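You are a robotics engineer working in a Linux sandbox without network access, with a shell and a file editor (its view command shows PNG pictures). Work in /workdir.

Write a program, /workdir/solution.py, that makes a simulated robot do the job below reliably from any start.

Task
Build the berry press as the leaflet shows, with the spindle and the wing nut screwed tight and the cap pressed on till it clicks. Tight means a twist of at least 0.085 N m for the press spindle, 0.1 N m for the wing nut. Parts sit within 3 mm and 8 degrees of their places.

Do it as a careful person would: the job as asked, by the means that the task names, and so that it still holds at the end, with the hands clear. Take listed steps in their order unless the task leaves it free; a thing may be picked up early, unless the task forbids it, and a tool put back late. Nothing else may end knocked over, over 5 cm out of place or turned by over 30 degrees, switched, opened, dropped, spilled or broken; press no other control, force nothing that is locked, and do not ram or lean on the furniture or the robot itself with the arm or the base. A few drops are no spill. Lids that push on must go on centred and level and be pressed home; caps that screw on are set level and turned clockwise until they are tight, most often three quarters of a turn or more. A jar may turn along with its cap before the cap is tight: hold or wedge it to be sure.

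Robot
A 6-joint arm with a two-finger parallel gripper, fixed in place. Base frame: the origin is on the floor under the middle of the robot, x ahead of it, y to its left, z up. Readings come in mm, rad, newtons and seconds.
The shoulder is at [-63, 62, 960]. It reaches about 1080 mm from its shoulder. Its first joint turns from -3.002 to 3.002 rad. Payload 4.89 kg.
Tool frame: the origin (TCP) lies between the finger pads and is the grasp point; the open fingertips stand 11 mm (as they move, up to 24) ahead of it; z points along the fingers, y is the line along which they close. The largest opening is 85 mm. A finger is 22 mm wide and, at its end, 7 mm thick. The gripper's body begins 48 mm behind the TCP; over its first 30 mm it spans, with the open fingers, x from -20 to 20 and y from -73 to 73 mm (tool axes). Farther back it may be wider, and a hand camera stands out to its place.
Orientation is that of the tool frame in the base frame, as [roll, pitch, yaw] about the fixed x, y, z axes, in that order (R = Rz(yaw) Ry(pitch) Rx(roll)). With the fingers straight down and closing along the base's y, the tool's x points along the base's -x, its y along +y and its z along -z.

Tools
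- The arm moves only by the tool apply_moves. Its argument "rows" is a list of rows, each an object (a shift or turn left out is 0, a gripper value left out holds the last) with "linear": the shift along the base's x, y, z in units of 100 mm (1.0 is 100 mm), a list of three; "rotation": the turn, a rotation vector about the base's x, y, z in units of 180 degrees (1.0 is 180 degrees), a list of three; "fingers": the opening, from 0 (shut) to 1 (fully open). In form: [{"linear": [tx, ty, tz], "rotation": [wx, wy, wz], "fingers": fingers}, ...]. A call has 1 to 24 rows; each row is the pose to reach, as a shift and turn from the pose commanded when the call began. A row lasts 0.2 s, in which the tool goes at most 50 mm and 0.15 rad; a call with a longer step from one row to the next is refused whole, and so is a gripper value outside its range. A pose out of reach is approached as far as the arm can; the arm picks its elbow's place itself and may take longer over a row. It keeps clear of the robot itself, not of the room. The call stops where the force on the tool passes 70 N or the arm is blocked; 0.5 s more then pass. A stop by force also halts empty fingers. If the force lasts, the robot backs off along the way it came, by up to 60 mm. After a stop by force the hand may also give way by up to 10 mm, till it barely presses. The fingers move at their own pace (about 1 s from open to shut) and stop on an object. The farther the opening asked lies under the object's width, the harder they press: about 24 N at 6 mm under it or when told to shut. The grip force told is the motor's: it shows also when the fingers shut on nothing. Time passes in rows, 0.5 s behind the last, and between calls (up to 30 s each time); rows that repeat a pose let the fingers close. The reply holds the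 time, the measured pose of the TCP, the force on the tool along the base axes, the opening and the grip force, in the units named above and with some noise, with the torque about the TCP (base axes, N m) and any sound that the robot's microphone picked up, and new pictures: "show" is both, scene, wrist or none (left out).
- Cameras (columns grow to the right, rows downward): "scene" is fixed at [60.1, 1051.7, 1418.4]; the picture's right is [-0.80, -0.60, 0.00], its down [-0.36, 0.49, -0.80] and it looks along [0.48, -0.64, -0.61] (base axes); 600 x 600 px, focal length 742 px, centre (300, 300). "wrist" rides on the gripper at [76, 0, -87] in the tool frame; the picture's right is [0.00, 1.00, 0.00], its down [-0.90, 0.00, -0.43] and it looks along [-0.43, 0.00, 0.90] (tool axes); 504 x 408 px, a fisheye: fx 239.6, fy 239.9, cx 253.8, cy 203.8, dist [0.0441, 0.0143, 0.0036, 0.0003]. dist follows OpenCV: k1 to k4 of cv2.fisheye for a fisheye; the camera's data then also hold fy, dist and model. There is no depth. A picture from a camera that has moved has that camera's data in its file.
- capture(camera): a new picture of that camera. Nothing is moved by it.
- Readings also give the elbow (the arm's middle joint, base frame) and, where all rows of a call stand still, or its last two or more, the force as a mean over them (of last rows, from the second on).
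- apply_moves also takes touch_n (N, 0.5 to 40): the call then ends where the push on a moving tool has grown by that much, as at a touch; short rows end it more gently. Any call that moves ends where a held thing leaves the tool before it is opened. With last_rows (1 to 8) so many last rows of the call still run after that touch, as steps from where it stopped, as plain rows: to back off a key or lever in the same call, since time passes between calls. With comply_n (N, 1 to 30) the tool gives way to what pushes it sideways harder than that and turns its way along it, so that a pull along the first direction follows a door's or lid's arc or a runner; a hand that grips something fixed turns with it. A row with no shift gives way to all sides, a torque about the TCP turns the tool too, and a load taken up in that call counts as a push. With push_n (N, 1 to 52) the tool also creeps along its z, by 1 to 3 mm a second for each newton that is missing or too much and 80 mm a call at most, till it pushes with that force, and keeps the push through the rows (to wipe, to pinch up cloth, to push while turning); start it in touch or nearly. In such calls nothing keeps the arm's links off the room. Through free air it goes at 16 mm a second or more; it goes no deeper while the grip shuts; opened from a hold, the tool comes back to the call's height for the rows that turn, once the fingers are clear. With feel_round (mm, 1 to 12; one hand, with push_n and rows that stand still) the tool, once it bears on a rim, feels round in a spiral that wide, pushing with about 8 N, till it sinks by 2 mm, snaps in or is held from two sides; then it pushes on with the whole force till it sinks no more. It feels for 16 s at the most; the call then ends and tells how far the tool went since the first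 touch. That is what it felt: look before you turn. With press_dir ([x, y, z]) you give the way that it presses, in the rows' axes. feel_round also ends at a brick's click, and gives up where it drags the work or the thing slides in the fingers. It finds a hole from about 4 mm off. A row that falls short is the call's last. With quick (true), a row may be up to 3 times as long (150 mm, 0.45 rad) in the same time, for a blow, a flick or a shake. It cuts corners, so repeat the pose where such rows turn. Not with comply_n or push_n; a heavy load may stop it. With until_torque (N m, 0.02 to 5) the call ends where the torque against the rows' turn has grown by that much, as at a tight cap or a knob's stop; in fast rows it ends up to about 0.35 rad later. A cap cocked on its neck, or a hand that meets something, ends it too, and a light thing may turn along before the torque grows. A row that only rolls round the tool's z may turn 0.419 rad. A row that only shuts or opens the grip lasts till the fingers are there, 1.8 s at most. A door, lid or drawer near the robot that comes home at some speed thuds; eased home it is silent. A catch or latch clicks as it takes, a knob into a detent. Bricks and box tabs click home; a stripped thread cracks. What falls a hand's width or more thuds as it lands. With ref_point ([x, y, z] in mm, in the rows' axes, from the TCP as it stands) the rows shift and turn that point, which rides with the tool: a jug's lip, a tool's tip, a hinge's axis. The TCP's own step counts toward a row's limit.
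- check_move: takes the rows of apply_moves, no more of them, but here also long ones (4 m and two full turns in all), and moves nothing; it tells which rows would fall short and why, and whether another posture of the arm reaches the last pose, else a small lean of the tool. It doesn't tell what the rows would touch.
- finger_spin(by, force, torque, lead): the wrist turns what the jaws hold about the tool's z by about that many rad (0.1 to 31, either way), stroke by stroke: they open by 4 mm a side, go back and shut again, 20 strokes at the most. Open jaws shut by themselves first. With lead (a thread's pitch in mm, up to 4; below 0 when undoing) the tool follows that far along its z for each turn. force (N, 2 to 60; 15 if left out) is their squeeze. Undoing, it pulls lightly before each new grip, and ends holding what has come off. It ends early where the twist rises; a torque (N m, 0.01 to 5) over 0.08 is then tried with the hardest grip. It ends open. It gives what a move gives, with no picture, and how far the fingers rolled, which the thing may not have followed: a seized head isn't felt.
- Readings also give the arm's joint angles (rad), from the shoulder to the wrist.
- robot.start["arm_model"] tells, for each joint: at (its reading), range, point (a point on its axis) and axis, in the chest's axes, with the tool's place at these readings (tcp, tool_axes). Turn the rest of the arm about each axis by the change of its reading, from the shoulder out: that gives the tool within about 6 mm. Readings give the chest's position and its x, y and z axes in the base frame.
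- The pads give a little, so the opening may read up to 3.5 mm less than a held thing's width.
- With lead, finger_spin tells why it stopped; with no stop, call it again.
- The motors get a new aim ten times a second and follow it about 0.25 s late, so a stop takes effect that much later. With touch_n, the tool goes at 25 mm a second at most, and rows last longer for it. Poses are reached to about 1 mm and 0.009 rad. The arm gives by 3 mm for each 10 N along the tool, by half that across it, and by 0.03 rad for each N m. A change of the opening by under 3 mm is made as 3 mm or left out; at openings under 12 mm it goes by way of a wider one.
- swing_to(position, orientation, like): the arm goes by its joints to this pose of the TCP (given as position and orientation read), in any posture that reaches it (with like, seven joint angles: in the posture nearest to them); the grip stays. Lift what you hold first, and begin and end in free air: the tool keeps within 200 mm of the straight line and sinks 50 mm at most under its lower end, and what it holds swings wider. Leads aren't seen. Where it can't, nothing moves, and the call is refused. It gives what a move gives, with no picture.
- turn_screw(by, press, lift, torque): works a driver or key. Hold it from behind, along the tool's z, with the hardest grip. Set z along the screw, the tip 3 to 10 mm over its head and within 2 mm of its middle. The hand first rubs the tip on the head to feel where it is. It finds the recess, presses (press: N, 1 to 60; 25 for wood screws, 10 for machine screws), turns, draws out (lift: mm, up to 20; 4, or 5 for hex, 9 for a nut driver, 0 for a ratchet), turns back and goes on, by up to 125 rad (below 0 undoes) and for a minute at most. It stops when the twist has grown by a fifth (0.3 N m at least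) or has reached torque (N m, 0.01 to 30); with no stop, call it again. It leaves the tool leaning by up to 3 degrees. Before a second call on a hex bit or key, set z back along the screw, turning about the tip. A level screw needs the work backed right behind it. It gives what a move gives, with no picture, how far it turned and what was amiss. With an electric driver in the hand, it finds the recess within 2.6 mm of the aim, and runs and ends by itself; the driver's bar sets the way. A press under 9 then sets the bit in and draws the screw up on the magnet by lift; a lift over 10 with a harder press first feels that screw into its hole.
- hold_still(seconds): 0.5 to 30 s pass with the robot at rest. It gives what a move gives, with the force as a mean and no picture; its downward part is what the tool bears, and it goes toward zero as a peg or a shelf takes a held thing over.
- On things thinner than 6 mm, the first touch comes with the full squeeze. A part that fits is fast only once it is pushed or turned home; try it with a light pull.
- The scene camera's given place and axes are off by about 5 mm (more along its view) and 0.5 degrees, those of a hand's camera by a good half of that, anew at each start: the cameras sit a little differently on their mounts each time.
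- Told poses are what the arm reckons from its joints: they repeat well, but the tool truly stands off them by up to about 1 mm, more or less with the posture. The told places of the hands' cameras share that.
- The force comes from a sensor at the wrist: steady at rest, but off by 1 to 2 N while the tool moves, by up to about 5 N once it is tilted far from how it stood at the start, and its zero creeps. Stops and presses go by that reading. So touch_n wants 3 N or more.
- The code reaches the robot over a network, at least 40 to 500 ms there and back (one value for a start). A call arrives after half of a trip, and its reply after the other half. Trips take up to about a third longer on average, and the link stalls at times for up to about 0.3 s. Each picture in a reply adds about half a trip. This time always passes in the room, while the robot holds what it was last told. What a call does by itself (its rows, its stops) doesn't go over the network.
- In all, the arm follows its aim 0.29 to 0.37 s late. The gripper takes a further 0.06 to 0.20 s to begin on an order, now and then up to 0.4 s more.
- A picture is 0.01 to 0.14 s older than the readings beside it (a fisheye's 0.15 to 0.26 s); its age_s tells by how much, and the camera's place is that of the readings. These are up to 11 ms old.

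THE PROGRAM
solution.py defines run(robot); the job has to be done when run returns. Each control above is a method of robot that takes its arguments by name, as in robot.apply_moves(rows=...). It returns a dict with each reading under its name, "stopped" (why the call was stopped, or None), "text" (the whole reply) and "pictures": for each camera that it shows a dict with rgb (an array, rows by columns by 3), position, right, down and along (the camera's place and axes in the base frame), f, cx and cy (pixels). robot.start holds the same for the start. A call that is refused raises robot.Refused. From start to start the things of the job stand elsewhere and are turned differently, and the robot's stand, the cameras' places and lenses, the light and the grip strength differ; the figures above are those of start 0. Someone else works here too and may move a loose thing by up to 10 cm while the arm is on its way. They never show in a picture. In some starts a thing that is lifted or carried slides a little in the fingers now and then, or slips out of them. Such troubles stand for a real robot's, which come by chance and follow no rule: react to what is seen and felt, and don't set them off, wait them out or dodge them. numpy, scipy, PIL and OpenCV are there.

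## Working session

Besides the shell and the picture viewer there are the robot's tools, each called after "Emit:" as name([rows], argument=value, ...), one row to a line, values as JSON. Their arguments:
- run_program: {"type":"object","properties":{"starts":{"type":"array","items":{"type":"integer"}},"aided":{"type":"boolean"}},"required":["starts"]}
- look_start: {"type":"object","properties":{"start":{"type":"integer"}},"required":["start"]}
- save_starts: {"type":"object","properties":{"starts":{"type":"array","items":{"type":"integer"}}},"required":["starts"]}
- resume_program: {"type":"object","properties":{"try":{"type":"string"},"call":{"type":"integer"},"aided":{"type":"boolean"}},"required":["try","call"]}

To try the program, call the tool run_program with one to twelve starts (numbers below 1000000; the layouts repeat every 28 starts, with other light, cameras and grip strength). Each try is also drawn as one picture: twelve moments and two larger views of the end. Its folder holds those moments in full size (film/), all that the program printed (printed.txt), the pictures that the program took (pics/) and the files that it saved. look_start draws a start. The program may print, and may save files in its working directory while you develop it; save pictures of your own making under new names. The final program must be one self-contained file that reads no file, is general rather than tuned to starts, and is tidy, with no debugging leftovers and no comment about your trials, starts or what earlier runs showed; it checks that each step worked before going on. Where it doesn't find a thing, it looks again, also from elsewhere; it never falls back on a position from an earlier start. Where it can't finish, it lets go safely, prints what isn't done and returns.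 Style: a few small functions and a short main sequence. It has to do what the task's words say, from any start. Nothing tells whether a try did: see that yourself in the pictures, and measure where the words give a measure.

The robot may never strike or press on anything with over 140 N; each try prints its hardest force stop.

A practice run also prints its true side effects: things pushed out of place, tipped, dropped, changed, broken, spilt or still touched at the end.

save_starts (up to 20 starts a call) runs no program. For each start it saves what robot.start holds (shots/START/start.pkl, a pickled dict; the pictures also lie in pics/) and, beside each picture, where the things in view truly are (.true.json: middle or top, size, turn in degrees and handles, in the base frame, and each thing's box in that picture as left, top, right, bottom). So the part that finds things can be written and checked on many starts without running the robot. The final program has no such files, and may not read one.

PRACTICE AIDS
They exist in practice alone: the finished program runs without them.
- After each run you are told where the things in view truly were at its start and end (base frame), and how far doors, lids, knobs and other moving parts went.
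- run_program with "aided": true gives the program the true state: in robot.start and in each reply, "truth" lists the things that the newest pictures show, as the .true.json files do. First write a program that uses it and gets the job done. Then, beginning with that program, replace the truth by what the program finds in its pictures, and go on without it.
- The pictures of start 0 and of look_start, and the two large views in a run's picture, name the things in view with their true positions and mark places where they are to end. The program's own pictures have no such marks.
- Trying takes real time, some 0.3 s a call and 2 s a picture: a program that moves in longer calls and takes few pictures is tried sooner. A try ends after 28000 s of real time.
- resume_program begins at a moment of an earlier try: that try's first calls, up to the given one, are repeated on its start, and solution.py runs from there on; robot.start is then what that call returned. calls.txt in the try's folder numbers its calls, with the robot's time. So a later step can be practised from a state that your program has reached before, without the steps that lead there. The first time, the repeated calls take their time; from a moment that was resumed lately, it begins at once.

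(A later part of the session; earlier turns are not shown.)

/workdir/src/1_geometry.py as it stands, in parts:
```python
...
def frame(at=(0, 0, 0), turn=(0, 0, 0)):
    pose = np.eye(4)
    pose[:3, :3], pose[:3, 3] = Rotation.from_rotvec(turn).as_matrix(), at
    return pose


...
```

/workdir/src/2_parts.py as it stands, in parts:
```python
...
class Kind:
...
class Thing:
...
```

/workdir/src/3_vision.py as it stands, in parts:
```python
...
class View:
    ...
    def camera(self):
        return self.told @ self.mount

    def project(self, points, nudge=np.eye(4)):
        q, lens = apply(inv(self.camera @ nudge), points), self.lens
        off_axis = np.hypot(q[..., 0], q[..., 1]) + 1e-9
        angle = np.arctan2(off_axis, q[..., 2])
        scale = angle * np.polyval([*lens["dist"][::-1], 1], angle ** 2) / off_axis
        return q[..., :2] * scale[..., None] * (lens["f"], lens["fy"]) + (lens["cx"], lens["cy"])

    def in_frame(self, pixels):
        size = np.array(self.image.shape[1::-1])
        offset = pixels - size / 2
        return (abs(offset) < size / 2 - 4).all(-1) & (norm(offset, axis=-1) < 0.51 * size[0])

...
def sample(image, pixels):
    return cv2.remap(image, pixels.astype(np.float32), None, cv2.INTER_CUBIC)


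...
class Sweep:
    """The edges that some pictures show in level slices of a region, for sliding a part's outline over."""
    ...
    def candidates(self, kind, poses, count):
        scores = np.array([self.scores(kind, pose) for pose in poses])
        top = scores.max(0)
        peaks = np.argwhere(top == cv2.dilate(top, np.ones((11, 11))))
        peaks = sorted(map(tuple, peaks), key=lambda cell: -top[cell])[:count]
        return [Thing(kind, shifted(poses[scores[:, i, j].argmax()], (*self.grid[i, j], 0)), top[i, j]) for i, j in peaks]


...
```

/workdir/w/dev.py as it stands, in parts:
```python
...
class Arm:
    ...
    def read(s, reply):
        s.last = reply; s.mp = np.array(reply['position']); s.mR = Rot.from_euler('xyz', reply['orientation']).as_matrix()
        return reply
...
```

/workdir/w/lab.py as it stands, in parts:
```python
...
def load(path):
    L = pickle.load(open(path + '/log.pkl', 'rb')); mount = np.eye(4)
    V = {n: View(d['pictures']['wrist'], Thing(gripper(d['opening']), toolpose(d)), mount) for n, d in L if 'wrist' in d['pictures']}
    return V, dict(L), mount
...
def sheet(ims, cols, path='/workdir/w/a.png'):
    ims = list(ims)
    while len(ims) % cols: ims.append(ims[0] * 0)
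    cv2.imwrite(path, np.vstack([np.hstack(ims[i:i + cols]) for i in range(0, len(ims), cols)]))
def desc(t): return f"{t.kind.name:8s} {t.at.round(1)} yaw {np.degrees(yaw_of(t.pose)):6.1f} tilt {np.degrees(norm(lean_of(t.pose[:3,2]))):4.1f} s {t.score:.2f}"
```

```bash
cd /workdir && cat src/3_vision.py && cat w/lab.py && cat w/t15.py
```

```text
# ---------------------------------------------------------------- seeing

class View:
    """A wrist picture, with the camera's pose and a map of its edges."""

    def __init__(self, picture, hand, mount):
        self.lens, self.hand, self.mount = picture, hand, mount
        self.told = np.eye(4)
        axes = np.column_stack([picture["right"], picture["down"], picture["along"]])
        self.told[:3, :3], self.told[:3, 3] = Rotation.from_matrix(axes).as_matrix(), picture["position"]
        self.image = cv2.GaussianBlur(picture["rgb"].astype(np.float32), (0, 0), 0.7)
        gx, gy = (cv2.Sobel(self.image, -1, *order, scale=1 / 8) for order in ((1, 0), (0, 1)))
        doubled = (gx * gx - gy * gy).sum(2) + 2j * (gx * gy).sum(2)
        crest = abs(doubled) / (cv2.dilate(abs(doubled), np.ones((3, 3))) + 1)
        doubled *= crest / (abs(doubled) + 80)
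        self.edge_map = np.dstack([doubled.real, doubled.imag])

    @property
    def camera(self):
        return self.told @ self.mount

    def project(self, points, nudge=np.eye(4)):
        q, lens = apply(inv(self.camera @ nudge), points), self.lens
        off_axis = np.hypot(q[..., 0], q[..., 1]) + 1e-9
        angle = np.arctan2(off_axis, q[..., 2])
        scale = angle * np.polyval([*lens["dist"][::-1], 1], angle ** 2) / off_axis
        return q[..., :2] * scale[..., None] * (lens["f"], lens["fy"]) + (lens["cx"], lens["cy"])

    def in_frame(self, pixels):
        size = np.array(self.image.shape[1::-1])
        offset = pixels - size / 2
        return (abs(offset) < size / 2 - 4).all(-1) & (norm(offset, axis=-1) < 0.51 * size[0])

    def visible(self, thing, others=()):
        """The thing's edge samples, in its own frame, that nothing hides in this picture."""
        eye = self.camera[:3, 3]
        edges = own_edges(thing.kind, apply(inv(thing.pose), eye))
        points = apply(thing.pose, edges[:, :3])
        seen = self.in_frame(self.project(points))
        for other in (self.hand, *others):
            back = inv(other.pose)
            for solid in other.kind.solids:
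                seen[seen] = ~solid.hides(apply(back, points[seen]), apply(back, eye))
        return edges[seen]

    def trace(self, pose, edges):
        """Where the edge samples fall in the picture, and their normals there."""
        pixels = self.project(apply(pose, edges[:, :3]))
        along = self.project(apply(pose, edges[:, :3] + 0.2 * edges[:, 3:])) - pixels
        return pixels, along[:, ::-1] * (-1, 1) / (norm(along, axis=1)[:, None] + 1e-9)

    def best_shift(self, pixels, normals, slide):
        """The shift, of up to slide pixels, that lays an outline best on the picture's edges."""
        pixels, normals = (a[::1 + len(a) // 300] for a in (pixels, normals))
        shifts = np.mgrid[-slide:slide + 1, -slide:slide + 1].reshape(2, -1).T
        support = (sample(self.edge_map, pixels + shifts[:, None]) * doubled_angle(normals)).sum((1, 2))
        support = cv2.GaussianBlur(support.reshape(2 * slide + 1, -1), (0, 0), 1.0).ravel()
        return shifts[np.argmax(support * (1 - 0.1 * norm(shifts, axis=1) / max(slide, 1)))]

    def snap(self, pose, edges, reach, slide):
        """The picture's edges nearest to the model's: their pixels, normals and weights."""
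        pixels, normals = self.trace(pose, edges)
        pixels += self.best_shift(pixels, normals, slide)
        steps = np.arange(-reach - 1, reach + 1.01, 0.25)
        line = pixels[:, None] + normals[:, None] * steps[:, None]
        profile = sum(sample(self.image, line + k * normals[:, None, ::-1] * (1, -1)) for k in (-1, 0, 1)) / 3
        slope = norm(profile[:, 4:] - profile[:, :-4], axis=2)
        before, here, after, steps = slope[:, :-2], slope[:, 1:-1], slope[:, 2:], steps[3:-3]
        peaks = np.sqrt(here) * (here >= before) * (here > after)
        pick = np.arange(len(edges)), np.argmax(peaks * np.exp(-(steps / reach) ** 2), 1)
        fine = (before - after)[pick] / np.minimum((before + after - 2 * here)[pick], -1e-6) / 8
        weights = (peaks[pick] / 4.5).clip(0, 1) ** 2 * 100 / (len(edges) + 30)
        return pixels + normals * (steps[pick[1]] + fine.clip(-0.25, 0.25))[:, None], normals, weights

    def support(self, pose, edges):
        """For each edge sample, how well the picture shows an edge that runs the same way (-1 to 1)."""
        pixels, normals = self.trace(pose, edges)
        return (sample(self.edge_map, pixels[None])[0] * doubled_angle(normals)).sum(1)


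def sample(image, pixels):
    return cv2.remap(image, pixels.astype(np.float32), None, cv2.INTER_CUBIC)


def doubled_angle(v):
    return np.stack([v[..., 0] ** 2 - v[..., 1] ** 2, 2 * v[..., 0] * v[..., 1]], -1) / ((v ** 2).sum(-1) + 1e-9)[..., None]


def own_edges(kind, eye):
    edges = np.vstack([solid.edges(eye) for solid in kind.solids])
    for solid in kind.solids:
        edges = edges[~solid.hides(edges[:, :3], eye)]
    return edges


def sightings(views, thing, others):
    return [(view, edges) for view in views if len(edges := view.visible(thing, others))]


def rated(views, thing, others=()):
    """The thing, scored by how much of its outline the pictures show."""
    support = [view.support(thing.pose, edges) for view, edges in sightings(views, thing, others)]
    return Thing(thing.kind, thing.pose, sum(map(np.sum, support)) / (sum(map(len, support)) + 5))


def best(things):
    return max(things, key=lambda thing: thing.score)


def nudged(pose, step):
    """The pose shifted by step[:3] and turned, about its origin, by step[3:] hundredths of a radian."""
    return frame(pose[:3, 3] + step[:3], step[3:6] / 100) @ frame(-pose[:3, 3]) @ pose


def fit(views, thing, freedom, others=(), slide=6, mount_freedom=0.0):
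    """The thing at the pose that fits the pictures best. freedom: how far each of nudged's steps may go."""
    spread = np.r_[freedom, np.zeros(6) + mount_freedom].astype(float)
    x, free, mount = np.zeros(12), np.flatnonzero(spread), views[0].mount
    for reach, slide in ((1, slide), (3, slide // 2), (2.5, 0), (2, 0), (1.5, 0)):
        pose = nudged(thing.pose, x)
        seen = sightings(views, Thing(thing.kind, pose), others)
        if not seen:
            return Thing(thing.kind, thing.pose)
        found = [view.snap(pose, edges, reach, slide) for view, edges in seen]
        weights = np.concatenate([weight for _, _, weight in found])

        def misses(step):
            at, nudge = nudged(thing.pose, x + step), frame(step[6:9], step[9:] / 100)
            return np.concatenate([((view.project(apply(at, edges[:, :3]), nudge) - pixels) * normals).sum(1)
                                   for (view, edges), (pixels, normals, _) in zip(seen, found)])

        miss = misses(np.zeros(12))
        slopes = np.column_stack([misses(0.1 * np.eye(12)[k]) - miss for k in free]) / 0.1
        prior, step = 1 / spread[free] ** 2, np.zeros(12)
        for tolerance in np.geomspace(reach + slide, reach / 3, 10):
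            trust = slopes.T * weights / (1 + ((miss + slopes @ step[free]) / tolerance) ** 2)
            step[free] = -np.linalg.solve(trust @ slopes + np.diag(prior), trust @ miss + prior * x[free])
        x += step
        if np.any(mount_freedom):
            mount[:] = mount @ frame(step[6:9], step[9:] / 100)
    return rated(views, Thing(thing.kind, nudged(thing.pose, x)), others)


class Sweep:
    """The edges that some pictures show in level slices of a region, for sliding a part's outline over."""
    CELL = 2.0

    def __init__(self, views, low, high):
        self.views, self.slices = views, {}
        lines = [a + self.CELL * np.arange((b - a) // (4 * self.CELL) * 4) for a, b in zip(low, high)]
        self.grid = np.dstack(np.meshgrid(*lines, indexing="ij"))

    def slice(self, z):
        z = self.CELL * round(z / self.CELL)
        if z not in self.slices:
            size = self.grid.shape[1::-1]
            points = np.pad(cv2.resize(self.grid, None, fx=0.25, fy=0.25), ((0, 0), (0, 0), (0, 1)), constant_values=z)
            total, weights = 0, 0.15
            for view in self.views:
                pixels, ray = view.project(points), view.camera[:3, 3] - points
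                weight = view.in_frame(pixels) * (pixels[..., 1] < 232) * (ray[..., 2] / norm(ray, axis=2)).clip(0) ** 4
                flat = sample(view.image, cv2.resize(pixels, size))
                gx, gy = (cv2.Sobel(flat, -1, *order, scale=1 / 8) for order in ((0, 1), (1, 0)))
                doubled = np.dstack([(gx * gx - gy * gy).sum(2), 2 * (gx * gy).sum(2)])
                weight = cv2.resize(weight.astype(np.float32), size)[..., None]
                total, weights = total + weight * doubled / (norm(doubled, axis=2)[..., None] + 100), weights + weight
            self.slices[z] = total / weights
        return self.slices[z]

    def scores(self, kind, pose):
        """How well the outline from above fits, with the pose shifted to each cell."""
        edges = own_edges(kind, 1e4 * pose[2, :3])
        edges = edges[abs(edges[:, 3:] @ pose[2, :3]) < 0.8]
        points = apply(pose, edges[:, :3])
        edges, points = (a[::1 + len(a) // 100] for a in (edges, points))
        votes = -doubled_angle((edges[:, 3:] @ pose[:3, :3].T)[:, :2]).astype(np.float32)
        total = np.zeros(self.grid.shape[:2], np.float32)
        for point, vote in zip(points, votes):
            i, j = np.round(point[:2] / self.CELL).astype(int)
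            cut = self.slice(point[2])[max(i, 0):len(total) + min(i, 0), max(j, 0):total.shape[1] + min(j, 0)]
            total[max(-i, 0):, max(-j, 0):][:len(cut), :cut.shape[1]] += cut[..., 0] * vote[0] + cut[..., 1] * vote[1]
        return total / len(points)

    def candidates(self, kind, poses, count):
        scores = np.array([self.scores(kind, pose) for pose in poses])
        top = scores.max(0)
        peaks = np.argwhere(top == cv2.dilate(top, np.ones((11, 11))))
        peaks = sorted(map(tuple, peaks), key=lambda cell: -top[cell])[:count]
        return [Thing(kind, shifted(poses[scores[:, i, j].argmax()], (*self.grid[i, j], 0)), top[i, j]) for i, j in peaks]


def calibrate(views, pan):
    """The pan's pose; the camera's mount, which the views share, is corrected along with it."""
    mount, mount_freedom, trials = views[0].mount, (3, 3, 3, 0.6, 0.6, 0.6), []
    for ahead in range(-15, 16, 5):
        mount[:] = frame((0, 0, ahead))
        rings = fit(views, Thing(Kind("rings", PAN.solids[:2]), pan.pose), (9, 9, 0.3, 0, 0, 0), (), 14, mount_freedom)
        pose = rings.pose
        for solids, turns in ((SOCKETS, np.radians(np.arange(0, 36, 1.5))), ([SPOUT], np.arange(10) * PI / 5)):
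            pose = best(rated(views[:2], Thing(Kind("detail", solids), pose @ spin(turn))) for turn in turns).pose
        trials.append((fit(views, Thing(PAN, pose), (2, 2, 0.3, 0, 0, 3), (), 0, mount_freedom), mount.copy()))
    pan, mount[:] = max(trials, key=lambda trial: trial[0].score)
    return pan


def nearest_views(views, thing, count=3):
    def merit(view):
        pixel = view.project(thing.at + 20 * UP)
        return norm(view.camera[:3, 3] - thing.at) + 1e3 * (not view.in_frame(pixel) or pixel[1] > 235)
    return sorted(views, key=merit)[:count]


def resting_poses(kind):
    turns = np.arange(0, kind.period, PI / 24) if kind.period else [0]
    flat = [frame((0, 0, z), turn * UP) for z in (TABLE, BOARD_TOP) for turn in turns]
    return flat + [spin(turn) @ frame((0, 0, TABLE + 6), (lean, 0, 0)) for lean in kind.leans for turn in np.arange(8) * PI / 4]


def search(sweep, kind, others, count=6):
    """Places where the pictures show a part of this kind, the likeliest first."""
    found = []
    for guess in sweep.candidates(kind, resting_poses(kind), count):
        tilt = 8 if kind.leans or kind.period else 0
        found.append(fit(nearest_views(sweep.views, guess), guess, (5, 5, 3, tilt, tilt, 8 * bool(kind.period)), others, 3))
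    return sorted(found, key=lambda thing: -thing.score)
import glob, pickle, time, sys
exec(''.join(open(f).read() for f in sorted(glob.glob('/workdir/src/[1-3]*.py'))))
np.set_printoptions(precision=2, suppress=True, linewidth=170)
def toolpose(d):
    T = np.eye(4); T[:3,:3] = Rotation.from_euler('xyz', d['orientation']).as_matrix(); T[:3,3] = d['position']; return T
def load(path):
    L = pickle.load(open(path + '/log.pkl', 'rb')); mount = np.eye(4)
    V = {n: View(d['pictures']['wrist'], Thing(gripper(d['opening']), toolpose(d)), mount) for n, d in L if 'wrist' in d['pictures']}
    return V, dict(L), mount
def overlay(v, things, half=60, k=4, others=(), centre=None, label=''):
    uvs = [v.project(apply(t.pose, v.visible(t, others)[:, :3])) for t in things]
    uv = np.vstack(uvs); c = (uv.mean(0) if centre is None and len(uv) else np.array(centre if centre is not None else (252,204))).round()
    A = np.array([[k, 0, (half - c[0]) * k], [0, k, (half - c[1]) * k]], float)
    im = cv2.warpAffine(v.lens['rgb'][:, :, ::-1], A, (int(2 * half * k),) * 2, flags=cv2.INTER_CUBIC)
    for p in uv @ A[:, :2].T + A[:, 2]: cv2.circle(im, tuple(np.round(p * 16).astype(int)), 16, (0, 255, 0), -1, cv2.LINE_AA, 4)
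    cv2.putText(im, label, (5, 20), 0, 0.6, (0, 255, 255), 2)
    return im
def sheet(ims, cols, path='/workdir/w/a.png'):
    ims = list(ims)
    while len(ims) % cols: ims.append(ims[0] * 0)
    cv2.imwrite(path, np.vstack([np.hstack(ims[i:i + cols]) for i in range(0, len(ims), cols)]))
def desc(t): return f"{t.kind.name:8s} {t.at.round(1)} yaw {np.degrees(yaw_of(t.pose)):6.1f} tilt {np.degrees(norm(lean_of(t.pose[:3,2]))):4.1f} s {t.score:.2f}"
exec(open('/workdir/w/lab.py').read())
out=[]
for s in (1,2,3,4,8,11):
    V,L,mount=load(f'runs/016_start{s}'); t=[t for t in L['start']['truth'] if 'pan' in t['name']][0]
    yaw=np.radians(t['yaw']); true=frame((*t['centre'][:2],750),yaw*UP)@frame((0,10,0))
    vs=[V[f'pan{k}'] for k in range(5)]; t0=time.time()
    p=calibrate(vs,Thing(PAN,shifted(true,(2,4,0))@spin(1)))
    print(s,true[:2,3],t['yaw'],desc(p),mount[:3,3],turn_of(mount)*100,round(time.time()-t0,2))
    pickle.dump((mount,p.pose),open(f'w/cal{s}.pkl','wb'))
    sw=Sweep([V[f's{k}'] for k in range(11)],(200,-100),(790,1000))
    for kind,n in ((HOOP,1),(RACKED,10),(SPINDLE,1),(PLATE,1),(BLOCK,2),(NUT,1),(CAP,1),(WASHER,1)):
        t0=time.time()
        c=search(sw,kind,[],2*n+4)[:n+2]
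        tr=[t for t in L['start']['truth'] if kind.name in t['name']]
        print('   ',kind.name,round(time.time()-t0,1),' '.join(('*' if any(norm(x.at[:2]-t['centre'][:2])<7 for t in tr) else '')+(f'{x.at[0]:.0f},{x.at[1]:.0f},{x.at[2]:.0f}/{np.degrees(norm(lean_of(x.pose[:3,2]))):.0f}:' if n<10 else '')+f'{x.score:.2f}' for x in c))
        if s in (4,11,3): out.append(overlay(nearest_views(sw.views,c[0])[0],c[:1],41,3))
sheet(out,8)
```

```bash
cd /workdir && cat solution.py && ls runs && ls w && nproc
```

```text
import numpy as np, pickle
from scipy.spatial.transform import Rotation as Rot

DOWN = np.diag([-1.0, 1.0, -1.0]); UP = np.array([0, 0, 1.0])
def rot(v): return Rot.from_rotvec(v).as_matrix()
def rotvec(R): return Rot.from_matrix(R).as_rotvec()
def Rz(a): return rot([0, 0, a])
def unit(v): return np.asarray(v, float) / np.linalg.norm(v)
def wrap(a): return (a + np.pi) % (2 * np.pi) - np.pi
def tool(yaw, lean=(0, 0, 0)): return rot(lean) @ Rz(yaw) @ DOWN
def split(R):
    axis = np.cross(-UP, R[:, 2]); s = np.linalg.norm(axis)
    lean = axis / max(s, 1e-9) * np.arctan2(s, -R[2, 2])
    F = rot(-lean) @ R @ DOWN
    return np.arctan2(F[1, 0], F[0, 0]), lean
def bearing(p):
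    x, y = p[0] - 60, p[1]
    return np.arctan2(y, x) - np.arcsin(min(133.3 / np.hypot(x, y), 1))
def posture(p, R):
    w = p - 242 * R[:, 2]; b = bearing(w)
    side = np.array([-np.sin(b), np.cos(b), 0]); out = unit(np.cross(R[:, 2], side))
    return np.linalg.norm(w - 99.7 * out - 133.3 * side - [60, 0, 960]), np.arctan2(out @ R[:, 1], -out @ R[:, 0])
class Arm:
    def __init__(s, robot):
        s.r = robot; s.log = []; s.read(robot.start); s.p, s.R = s.mp, s.mR
    def read(s, reply):
        s.last = reply; s.mp = np.array(reply['position']); s.mR = Rot.from_euler('xyz', reply['orientation']).as_matrix()
        return reply
    def go(s, p, R=None, fingers=None, step=45, rest=1, **kw):
        p = np.array(p, float); R = s.R if R is None else R
        (y0, l0), (y1, l1) = split(s.R), split(R)
        y0 = bearing(s.p) + wrap(y0 - bearing(s.p)); y1 = bearing(p) + wrap(y1 - bearing(p))
        n = max(1, int(np.ceil(max(np.linalg.norm(p - s.p) / step, np.hypot(y1 - y0, np.linalg.norm(l1 - l0)) / 0.135))))
        path = [(s.p + (p - s.p) * t, tool(y0 + (y1 - y0) * t, l0 + (l1 - l0) * t)) for t in np.arange(1, n + 1) / n]
        path += [path[-1]] * rest
        for k in range(0, len(path), 22):
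            rows = []
            for q, Q in path[k:k + 22]:
                row = dict(linear=list((q - s.p) / 100), rotation=list(rotvec(Q @ s.R.T) / np.pi))
                if fingers is not None: row['fingers'] = fingers / 85
                rows.append(row)
            s.read(s.r.apply_moves(rows=rows, **kw)); s.p, s.R = q, Q
            if s.last['stopped'] or np.linalg.norm(s.mp - s.p) > 15 or np.linalg.norm(rotvec(s.mR @ s.R.T)) > 0.04:
                print("RESYNC", str(s.last["stopped"])[:60], (s.mp - s.p).round(1)); s.p, s.R = s.mp, s.mR; break
        return s.last
    def shot(s, name, cam='wrist'):
        r = s.r.capture(camera=cam)
        s.log.append((name, dict(s.last, pictures=r['pictures'], cmd=(s.p.copy(), s.R.copy()))))
        return r
    def save(s): pickle.dump(s.log, open('log.pkl', 'wb'))
    def tell(s, tag=''):
        r = s.last
        print(tag, 'p', r['position'], 'err', (s.mp - s.p).round(1), (1000 * rotvec(s.mR @ s.R.T)).round(), 'F', r.get('mean force', r['wrist_force']), 'T', r['torque'], 'o', r['opening'], r['grip_force'], r['stopped'] or '', r.get('sound', ''))
def scene_xy(robot, u, v, z):
    c = robot.start['pictures']['scene']
    r = c['along'] + c['right'] * (u - c['cx']) / c['f'] + c['down'] * (v - c['cy']) / c['f']
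    return (c['position'] + r * (z - c['position'][2]) / r[2])[:2]
def around(p, yaw, tilt): return tool(yaw, Rz(yaw) @ [0, -tilt, 0])
def tip(o): return np.interp(o, [0, 20, 40, 60, 85], [24, 23.7, 22, 19, 11])
def near_yaw(p, yaw, period=np.pi): return bearing(p) + (yaw - bearing(p) + period / 2) % period - period / 2
pan = np.array([414.18, 552.65, 789]); pyaw = 1.3286
def profile(a, z_to, limit=12, dz=2):
    while a.p[2] > z_to:
        a.go(a.p - [0, 0, dz], rest=0); F = a.last['wrist_force']
        print('   ', a.mp, F, a.last['torque'], a.last['opening'], a.last.get('sound', ''), a.last['text'].count('click'))
        if F[2] > limit: break
def look_pose(point, offset, yaw):
    u = unit(point[:2] - np.array([60, 0]))
    for lean in np.arange(0, 0.8, 0.1):
        R = tool(yaw, lean * np.array([u[1], -u[0], 0])); p = point - R @ offset
        if posture(p, R)[0] < 790: break
    return p, R
def run(robot):
    a = Arm(robot); truth = robot.start['truth']; print(truth if not isinstance(truth, list) else truth[0])
    things = truth['things'] if isinstance(truth, dict) else truth
    pts = [(400, y) for y in (830, 670, 510, 350, 190, 30)] + [(560, y) for y in (110, 270, 430, 590, 750)]
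    for k, (x, y) in enumerate(pts):
        a.go(*look_pose(np.array([x, y, 750.0]), np.array([35, 0, 215]), np.pi / 2), rest=2); a.shot('s%d' % k)
        things = things + list(a.last.get('truth', []))
    t = [t for t in things if 'pan' in t['name']][0]; yaw = np.radians(t['yaw'])
    c = np.r_[t['centre'][:2], 789] + Rz(yaw) @ [0, 10, 0]
    a.go([c[0], c[1], 960], tool(bearing(c) + 2.4))
    for k, (h, dyaw, tilt, ahead) in enumerate([(70, 2.4, 0, 40), (110, 0.8, 0, 20), (70, 0, 0.5, -15), (70, -0.8, 0, 60), (70, -2.4, 0, 0)]):
        yaw = bearing(c) + dyaw; p = c + [0, 0, h] + Rz(yaw) @ [ahead, 0, 0]
        p[2] = max(p[2], 905)
        a.go(p, around(p, yaw, tilt), rest=2); a.shot('pan%d' % k)
    a.log.append(('start', robot.start)); a.save()
003_start0
004_start18
005_start18
006_start18
007_start18
008_start18
009_start18
010_start18
011_start18
012_start18
013_start18
014_start18
015_start18
016_start1
016_start11
016_start2
016_start3
016_start4
016_start8
a.png
b.png
cal1.pkl
cal11.pkl
cal2.pkl
cal3.pkl
cal4.pkl
cal8.pkl
dev.py
lab.py
leaf.png
m18.npy
sheet.py
sheet0.png
sheet12.png
sheet18.png
sheet24.png
sheet6.png
show.py
t1.py
t10.py
t11.py
t12.py
t13.py
t14.py
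t15.py
t2.py
t3.py
t4.py
t5.py
t6.py
t7.py
t8.py
t9.py
vis.py
2
```

View /workdir/start0/pics/000_scene.png

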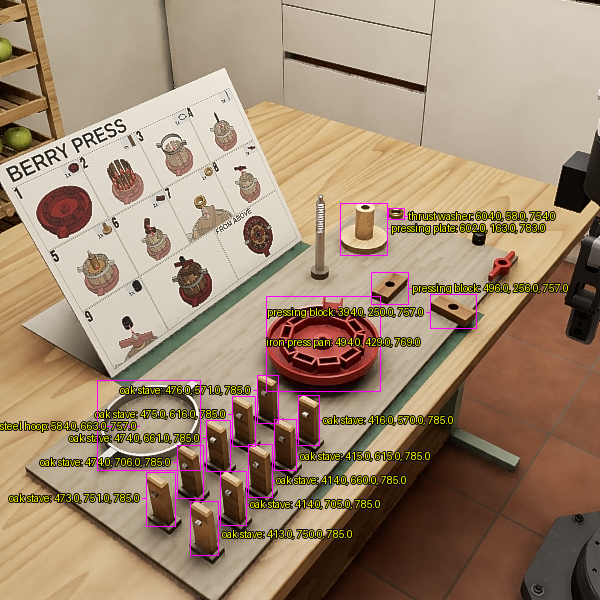

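```bash
cd /workdir && python3 - <<'E'
import pickle, json, numpy as np
L=dict(pickle.load(open('runs/016_start3/log.pkl','rb')))
d=L['s3']
for k,v in d.items():
    if k not in('pictures','truth'): print(k, str(v)[:400])
print({k:(v if k!='rgb' else v.shape) for k,v in d['pictures']['wrist'].items()})
for t in L['start']['truth']: print(t)
print(L['start'].keys())
E
ls runs/016_start3 runs/016_start3/pics | head -50
```

```text
stopped None
text time: 11.4
position: [399.9, 385.5, 965.2]
orientation: [3.141, -0.002, -1.569]
wrist_force: [-0.2, 0.1, -0.2]
mean force: [-0.37, -0.74, -0.07]
torque: [0.0, -0.04, -0.01]
opening: 85.1
grip_force: 0.2
joint angles: [0.585, 0.106, 0.0, 1.927, 2.033, 1.573, -0.988]
elbow: [94.0, 30.9, 1383.0]
joints allow a turn about the tool's z of: [4.014, -1.92]
chest position: [0.1, -0.0, 959.8]
chest axes: [
time 11.4
position [399.9, 385.5, 965.2]
orientation [3.141, -0.002, -1.569]
wrist_force [-0.2, 0.1, -0.2]
mean force [-0.37, -0.74, -0.07]
torque [0.0, -0.04, -0.01]
opening 85.1
grip_force 0.2
joint angles [0.585, 0.106, 0.0, 1.927, 2.033, 1.573, -0.988]
elbow [94.0, 30.9, 1383.0]
joints allow a turn about the tool's z of [4.014, -1.92]
chest position [0.1, -0.0, 959.8]
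chest axes [[1.0, 0.0, 0.0], [0.0, 1.0, 0.0], [0.0, 0.0, 1.0]]
cmd (array([400., 385., 965.]), array([[-2.22044605e-16, -1.00000000e+00,  0.00000000e+00],
       [-1.00000000e+00,  2.22044605e-16,  0.00000000e+00],
       [ 0.00000000e+00,  0.00000000e+00, -1.00000000e+00]]))
{'position': array([ 400.2,  308.7, 1051.9]), 'right': array([-1.0e+00, -1.7e-03, -9.0e-04]), 'down': array([-0.0019,  0.9035,  0.4286]), 'along': array([-0.    ,  0.4286, -0.9035]), 'f': 239.6, 'cx': 253.8, 'cy': 203.8, 'fy': 239.9, 'dist': array([0.0441, 0.0143, 0.0036, 0.0003]), 'model': 'fisheye', 'age_s': 0.204, 'rgb': (408, 504, 3)}
{'name': 'iron press pan', 'centre': [533.0, 615.0, 769.0], 'size': [148.0, 168.0, 39.0], 'yaw': -90.0, 'tilt': 0, 'foot_top_z': [750.0, 789.0]}
{'name': 'oak stave', 'centre': [375.0, 900.0, 785.0], 'size': [22.0, 17.0, 70.0], 'yaw': 0.0, 'tilt': 0, 'foot_top_z': [750.0, 820.0]}
{'name': 'oak stave', 'centre': [375.0, 855.0, 785.0], 'size': [22.0, 17.0, 70.0], 'yaw': 0.0, 'tilt': 0, 'foot_top_z': [750.0, 820.0]}
{'name': 'oak stave', 'centre': [375.0, 810.0, 785.0], 'size': [22.0, 17.0, 70.0], 'yaw': 0.0, 'tilt': 0, 'foot_top_z': [750.0, 820.0]}
{'name': 'oak stave', 'centre': [375.0, 765.0, 785.0], 'size': [22.0, 17.0, 70.0], 'yaw': 0.0, 'tilt': 0, 'foot_top_z': [750.0, 820.0]}
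{'name': 'oak stave', 'centre': [375.0, 720.0, 785.0], 'size': [22.0, 17.0, 70.0], 'yaw': 0.0, 'tilt': 0, 'foot_top_z': [750.0, 820.0]}
{'name': 'oak stave', 'centre': [435.0, 900.0, 785.0], 'size': [22.0, 17.0, 70.0], 'yaw': 0.0, 'tilt': 0, 'foot_top_z': [750.0, 820.0]}
{'name': 'oak stave', 'centre': [435.0, 855.0, 785.0], 'size': [22.0, 17.0, 70.0], 'yaw': 0.0, 'tilt': 0, 'foot_top_z': [750.0, 820.0]}
{'name': 'oak stave', 'centre': [435.0, 810.0, 785.0], 'size': [22.0, 17.0, 70.0], 'yaw': 0.0, 'tilt': 0, 'foot_top_z': [750.0, 820.0]}
{'name': 'oak stave', 'centre': [435.0, 765.0, 785.0], 'size': [22.0, 17.0, 70.0], 'yaw': 0.0, 'tilt': 0, 'foot_top_z': [750.0, 820.0]}
{'name': 'oak stave', 'centre': [435.0, 720.0, 785.0], 'size': [22.0, 17.0, 70.0], 'yaw': 0.0, 'tilt': 0, 'foot_top_z': [750.0, 820.0]}
{'name': 'steel hoop', 'centre': [545.0, 810.0, 757.0], 'size': [160.0, 116.0, 14.0], 'yaw': -90.0, 'tilt': 0, 'foot_top_z': [750.0, 764.0]}
{'name': 'pressing plate', 'centre': [555.0, 310.0, 783.0], 'size': [77.0, 77.0, 66.0], 'yaw': -90.0, 'tilt': 0, 'foot_top_z': [750.0, 816.0]}
{'name': 'pressing block', 'centre': [450.0, 405.0, 757.0], 'size': [60.0, 28.0, 14.0], 'yaw': -90.0, 'tilt': 0, 'foot_top_z': [750.0, 764.0]}
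{'name': 'pressing block', 'centre': [340.0, 422.0, 757.0], 'size': [60.0, 28.0, 14.0], 'yaw': -24.0, 'tilt': 0, 'foot_top_z': [750.0, 764.0]}
{'name': 'thrust washer', 'centre': [525.0, 192.0, 750.0], 'size': [28.0, 28.0, 8.0], 'yaw': -121.0, 'tilt': 29, 'foot_top_z': [738.0, 763.0]}
dict_keys(['stopped', 'text', 'time', 'position', 'orientation', 'wrist_force', 'torque', 'opening', 'grip_force', 'joint angles', 'elbow', 'chest position', 'chest axes', 'truth', 'pictures', 'arm_model'])
runs/016_start3:
calls.txt
film
film.png
log.pkl
pics
printed.txt
solution.py

runs/016_start3/pics:
000_scene.json
000_scene.png
000_wrist.json
000_wrist.png
002_wrist.json
002_wrist.png
005_wrist.json
005_wrist.png
007_wrist.json
007_wrist.png
010_wrist.json
010_wrist.png
012_wrist.json
012_wrist.png
015_wrist.json
015_wrist.png
017_wrist.json
017_wrist.png
020_wrist.json
020_wrist.png
022_wrist.json
022_wrist.png
025_wrist.json
025_wrist.png
027_wrist.json
027_wrist.png
031_wrist.json
031_wrist.png
034_wrist.json
034_wrist.png
036_wrist.json
036_wrist.png
039_wrist.json
039_wrist.png
041_wrist.json
041_wrist.png
```

```bash
cd /workdir && cat > w/t16.py <<'E'
exec(open('/workdir/w/lab.py').read())
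out=[]
for s in (1,2,3,4,8,11):
    V,L,mount=load(f'runs/016_start{s}'); mount[:],pan=pickle.load(open(f'w/cal{s}.pkl','rb'))
    xs,ys=np.arange(200,800,2.),np.arange(-150,1050,2.)
    G=np.dstack([*np.meshgrid(xs,ys,indexing='ij'),np.full((len(xs),len(ys)),750.)])
    tot=0;W=1e-6
    for k in range(11):
        v=V[f's{k}']; px=v.project(G); ray=v.camera[:3,3]-G
        w=v.in_frame(px)*(px[...,1]<232)*(ray[...,2]/norm(ray,axis=2))**16
        tot=tot+w[...,None]*sample(v.image,px);W=W+w[...,None]
    im=(tot/W).clip(0,255).astype(np.uint8)[:,:,::-1].copy()
    for x in range(200,800,100): cv2.putText(im,str(x),(0,(x-200)//2+4),0,0.35,(0,255,255))
    for y in range(-100,1050,100): cv2.putText(im,str(y),((y+150)//2,10),0,0.35,(0,255,255))
    out.append(im)
sheet(out,2)
E
python3 w/t16.py
```

```text
(no output)
```

View /workdir/w/a.png

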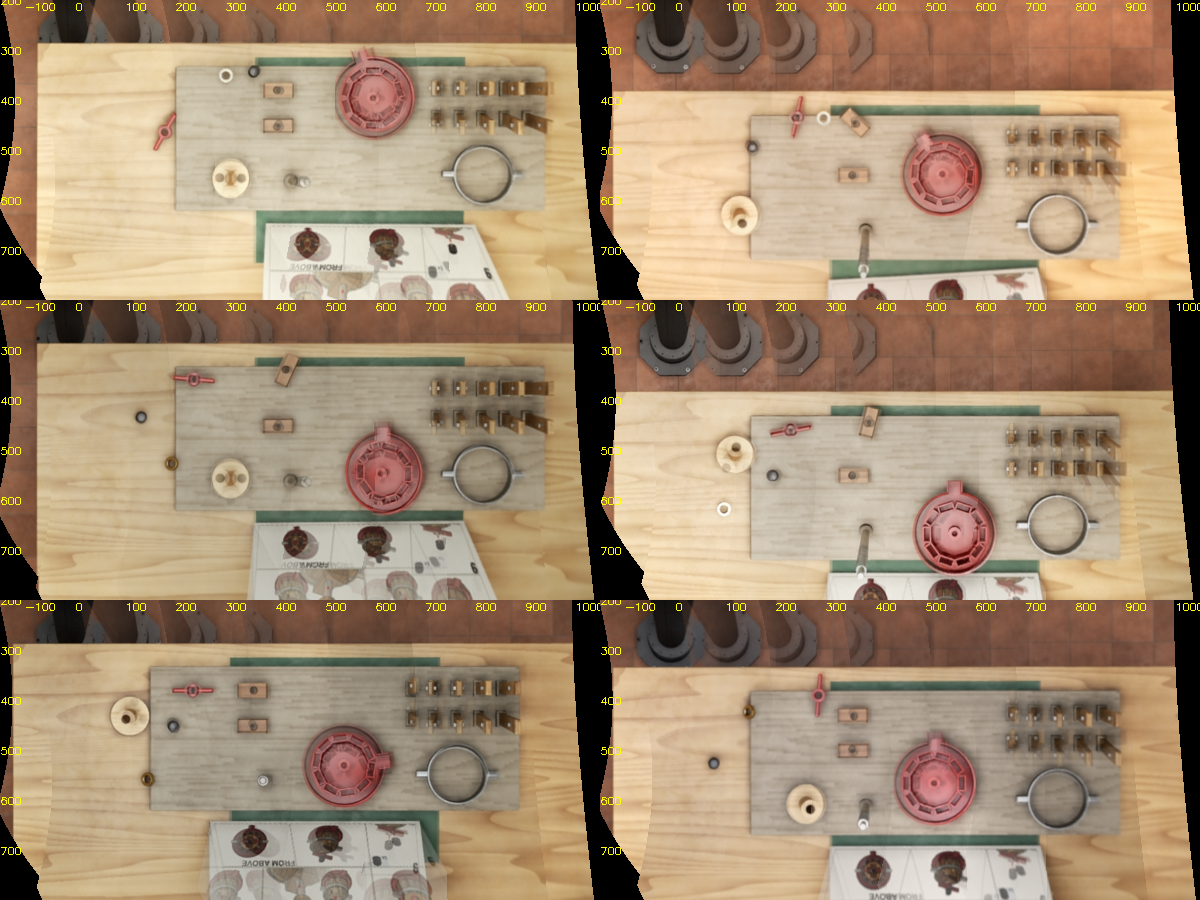

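```bash
cd /workdir && cat > w/t17.py <<'E'
exec(open('/workdir/w/lab.py').read())
for s in (0,5,13,20,27):
    d=pickle.load(open(f'shots/{s}/start.pkl','rb')); print(s,d['position'],d['orientation'],d['chest position'],d['joint angles'])
print(d['arm_model'])
for s in (1,2,3,4,8,11):
    V,L,mount=load(f'runs/016_start{s}'); mount[:],pan=pickle.load(open(f'w/cal{s}.pkl','rb'))
    vs=[V[f's{k}'] for k in range(11)]
    sw=Sweep(vs,(200,-100),(790,1000))
    res=[]
    for hx in (141,142,143,144,145):
      for hy in (366,368,370):
        K=Kind('board',[box(-hx,hx,hy,0,10,top_only=True)],PI)
        if not res: c=sw.candidates(K,[frame((0,0,740),t*UP) for t in np.radians(np.arange(-3,3.1,.5))],1)[0]; print(desc(c))
        res.append((fit(vs,Thing(K,c.pose),(3,3,0,0,0,1),(),2),hx,hy))
    b=max(res,key=lambda r:r[0].score); print(s,desc(b[0]),b[1:])
E
python3 w/t17.py
```

```text
0 [160.7, 494.9, 1028.2] [3.142, 0.0, 3.141] [0.1, 0.1, 960.1] [1.101, 0.028, 0.0, 1.84, 1.866, 1.571, 1.101]
5 [309.8, 559.4, 1027.6] [3.142, 0.0, -3.142] [-0.1, -0.1, 960.0] [0.93, 0.283, 0.0, 1.543, 1.827, 1.571, 0.93]
13 [464.1, 420.2, 1107.5] [-3.141, 0.0, 3.141] [-0.0, 0.1, 960.0] [0.572, 0.18, 0.0, 1.464, 1.644, 1.571, 0.572]
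20 [297.8, 329.8, 1020.7] [3.142, 0.0, 3.141] [0.0, 0.1, 960.0] [0.609, -0.218, 0.0, 2.079, 1.861, 1.571, 0.609]
27 [193.4, 494.4, 1108.1] [3.141, 0.0, -3.141] [0.1, 0.1, 960.0] [1.044, 0.009, 0.0, 1.651, 1.66, 1.571, 1.044]
{'at': [1.04318, 0.00942, 0.0, 1.65056, 1.65963, 1.57097, 1.04301], 'range': [[-2.96706, 2.96706], [-1.65806, 1.95477], [0.0, 0.0], [0.03491, 2.86234], [-1.15192, 4.76475], [-2.96706, 2.96706], [-3.05433, 3.05433]], 'point': [[60.0, 0.0, 0.0], [-59.2, 69.5, 0.0], [-59.2, 69.5, 0.0], [56.0, 7.0, 425.0], [252.6, 344.3, 390.1], [142.8, 408.3, 390.1], [193.2, 494.7, 290.0]], 'axis': [[0.0, 0.0, 1.0], [-0.864, 0.5035, 0.0], [0.0, 0.0, 0.0], [-0.864, 0.5035, 0.0], [0.864, -0.5035, 0.0], [-0.5035, -0.864, 0.0004], [-0.0001, -0.0004, -1.0]], 'slides': [False, False, False, False, False, False, False], 'tcp': [193.2, 494.6, 148.0], 'tool_axes': [[-1.0, -0.0001, 0.0001], [-0.0001, 1.0, -0.0004], [-0.0001, -0.0004, -1.0]]}
board    [428. 290. 740.] yaw    0.0 tilt  0.0 s 0.42
1 board    [429.1 293.8 740. ] yaw   -0.1 tilt  0.0 s 0.26 (143, 370)
board    [572. 518. 740.] yaw   -0.5 tilt  0.0 s 0.38
2 board    [574.5 518.9 740. ] yaw    0.0 tilt  0.0 s 0.54 (144, 368)
board    [428. 290. 740.] yaw    0.0 tilt  0.0 s 0.40
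3 board    [429.3 289.3 740. ] yaw   -0.0 tilt  0.0 s 0.26 (143, 366)
board    [572. 520. 740.] yaw    0.0 tilt  0.0 s 0.41
4 board    [575.  519.9 740. ] yaw    0.0 tilt  0.0 s 0.53 (144, 368)
board    [472. 518. 740.] yaw    0.0 tilt  0.0 s 0.44
8 board    [476.1 518.5 740. ] yaw   -0.0 tilt  0.0 s 0.57 (143, 368)
board    [522. 518. 740.] yaw    0.0 tilt  0.0 s 0.42
11 board    [524.9 519.3 740. ] yaw    0.1 tilt  0.0 s 0.60 (144, 368)
```

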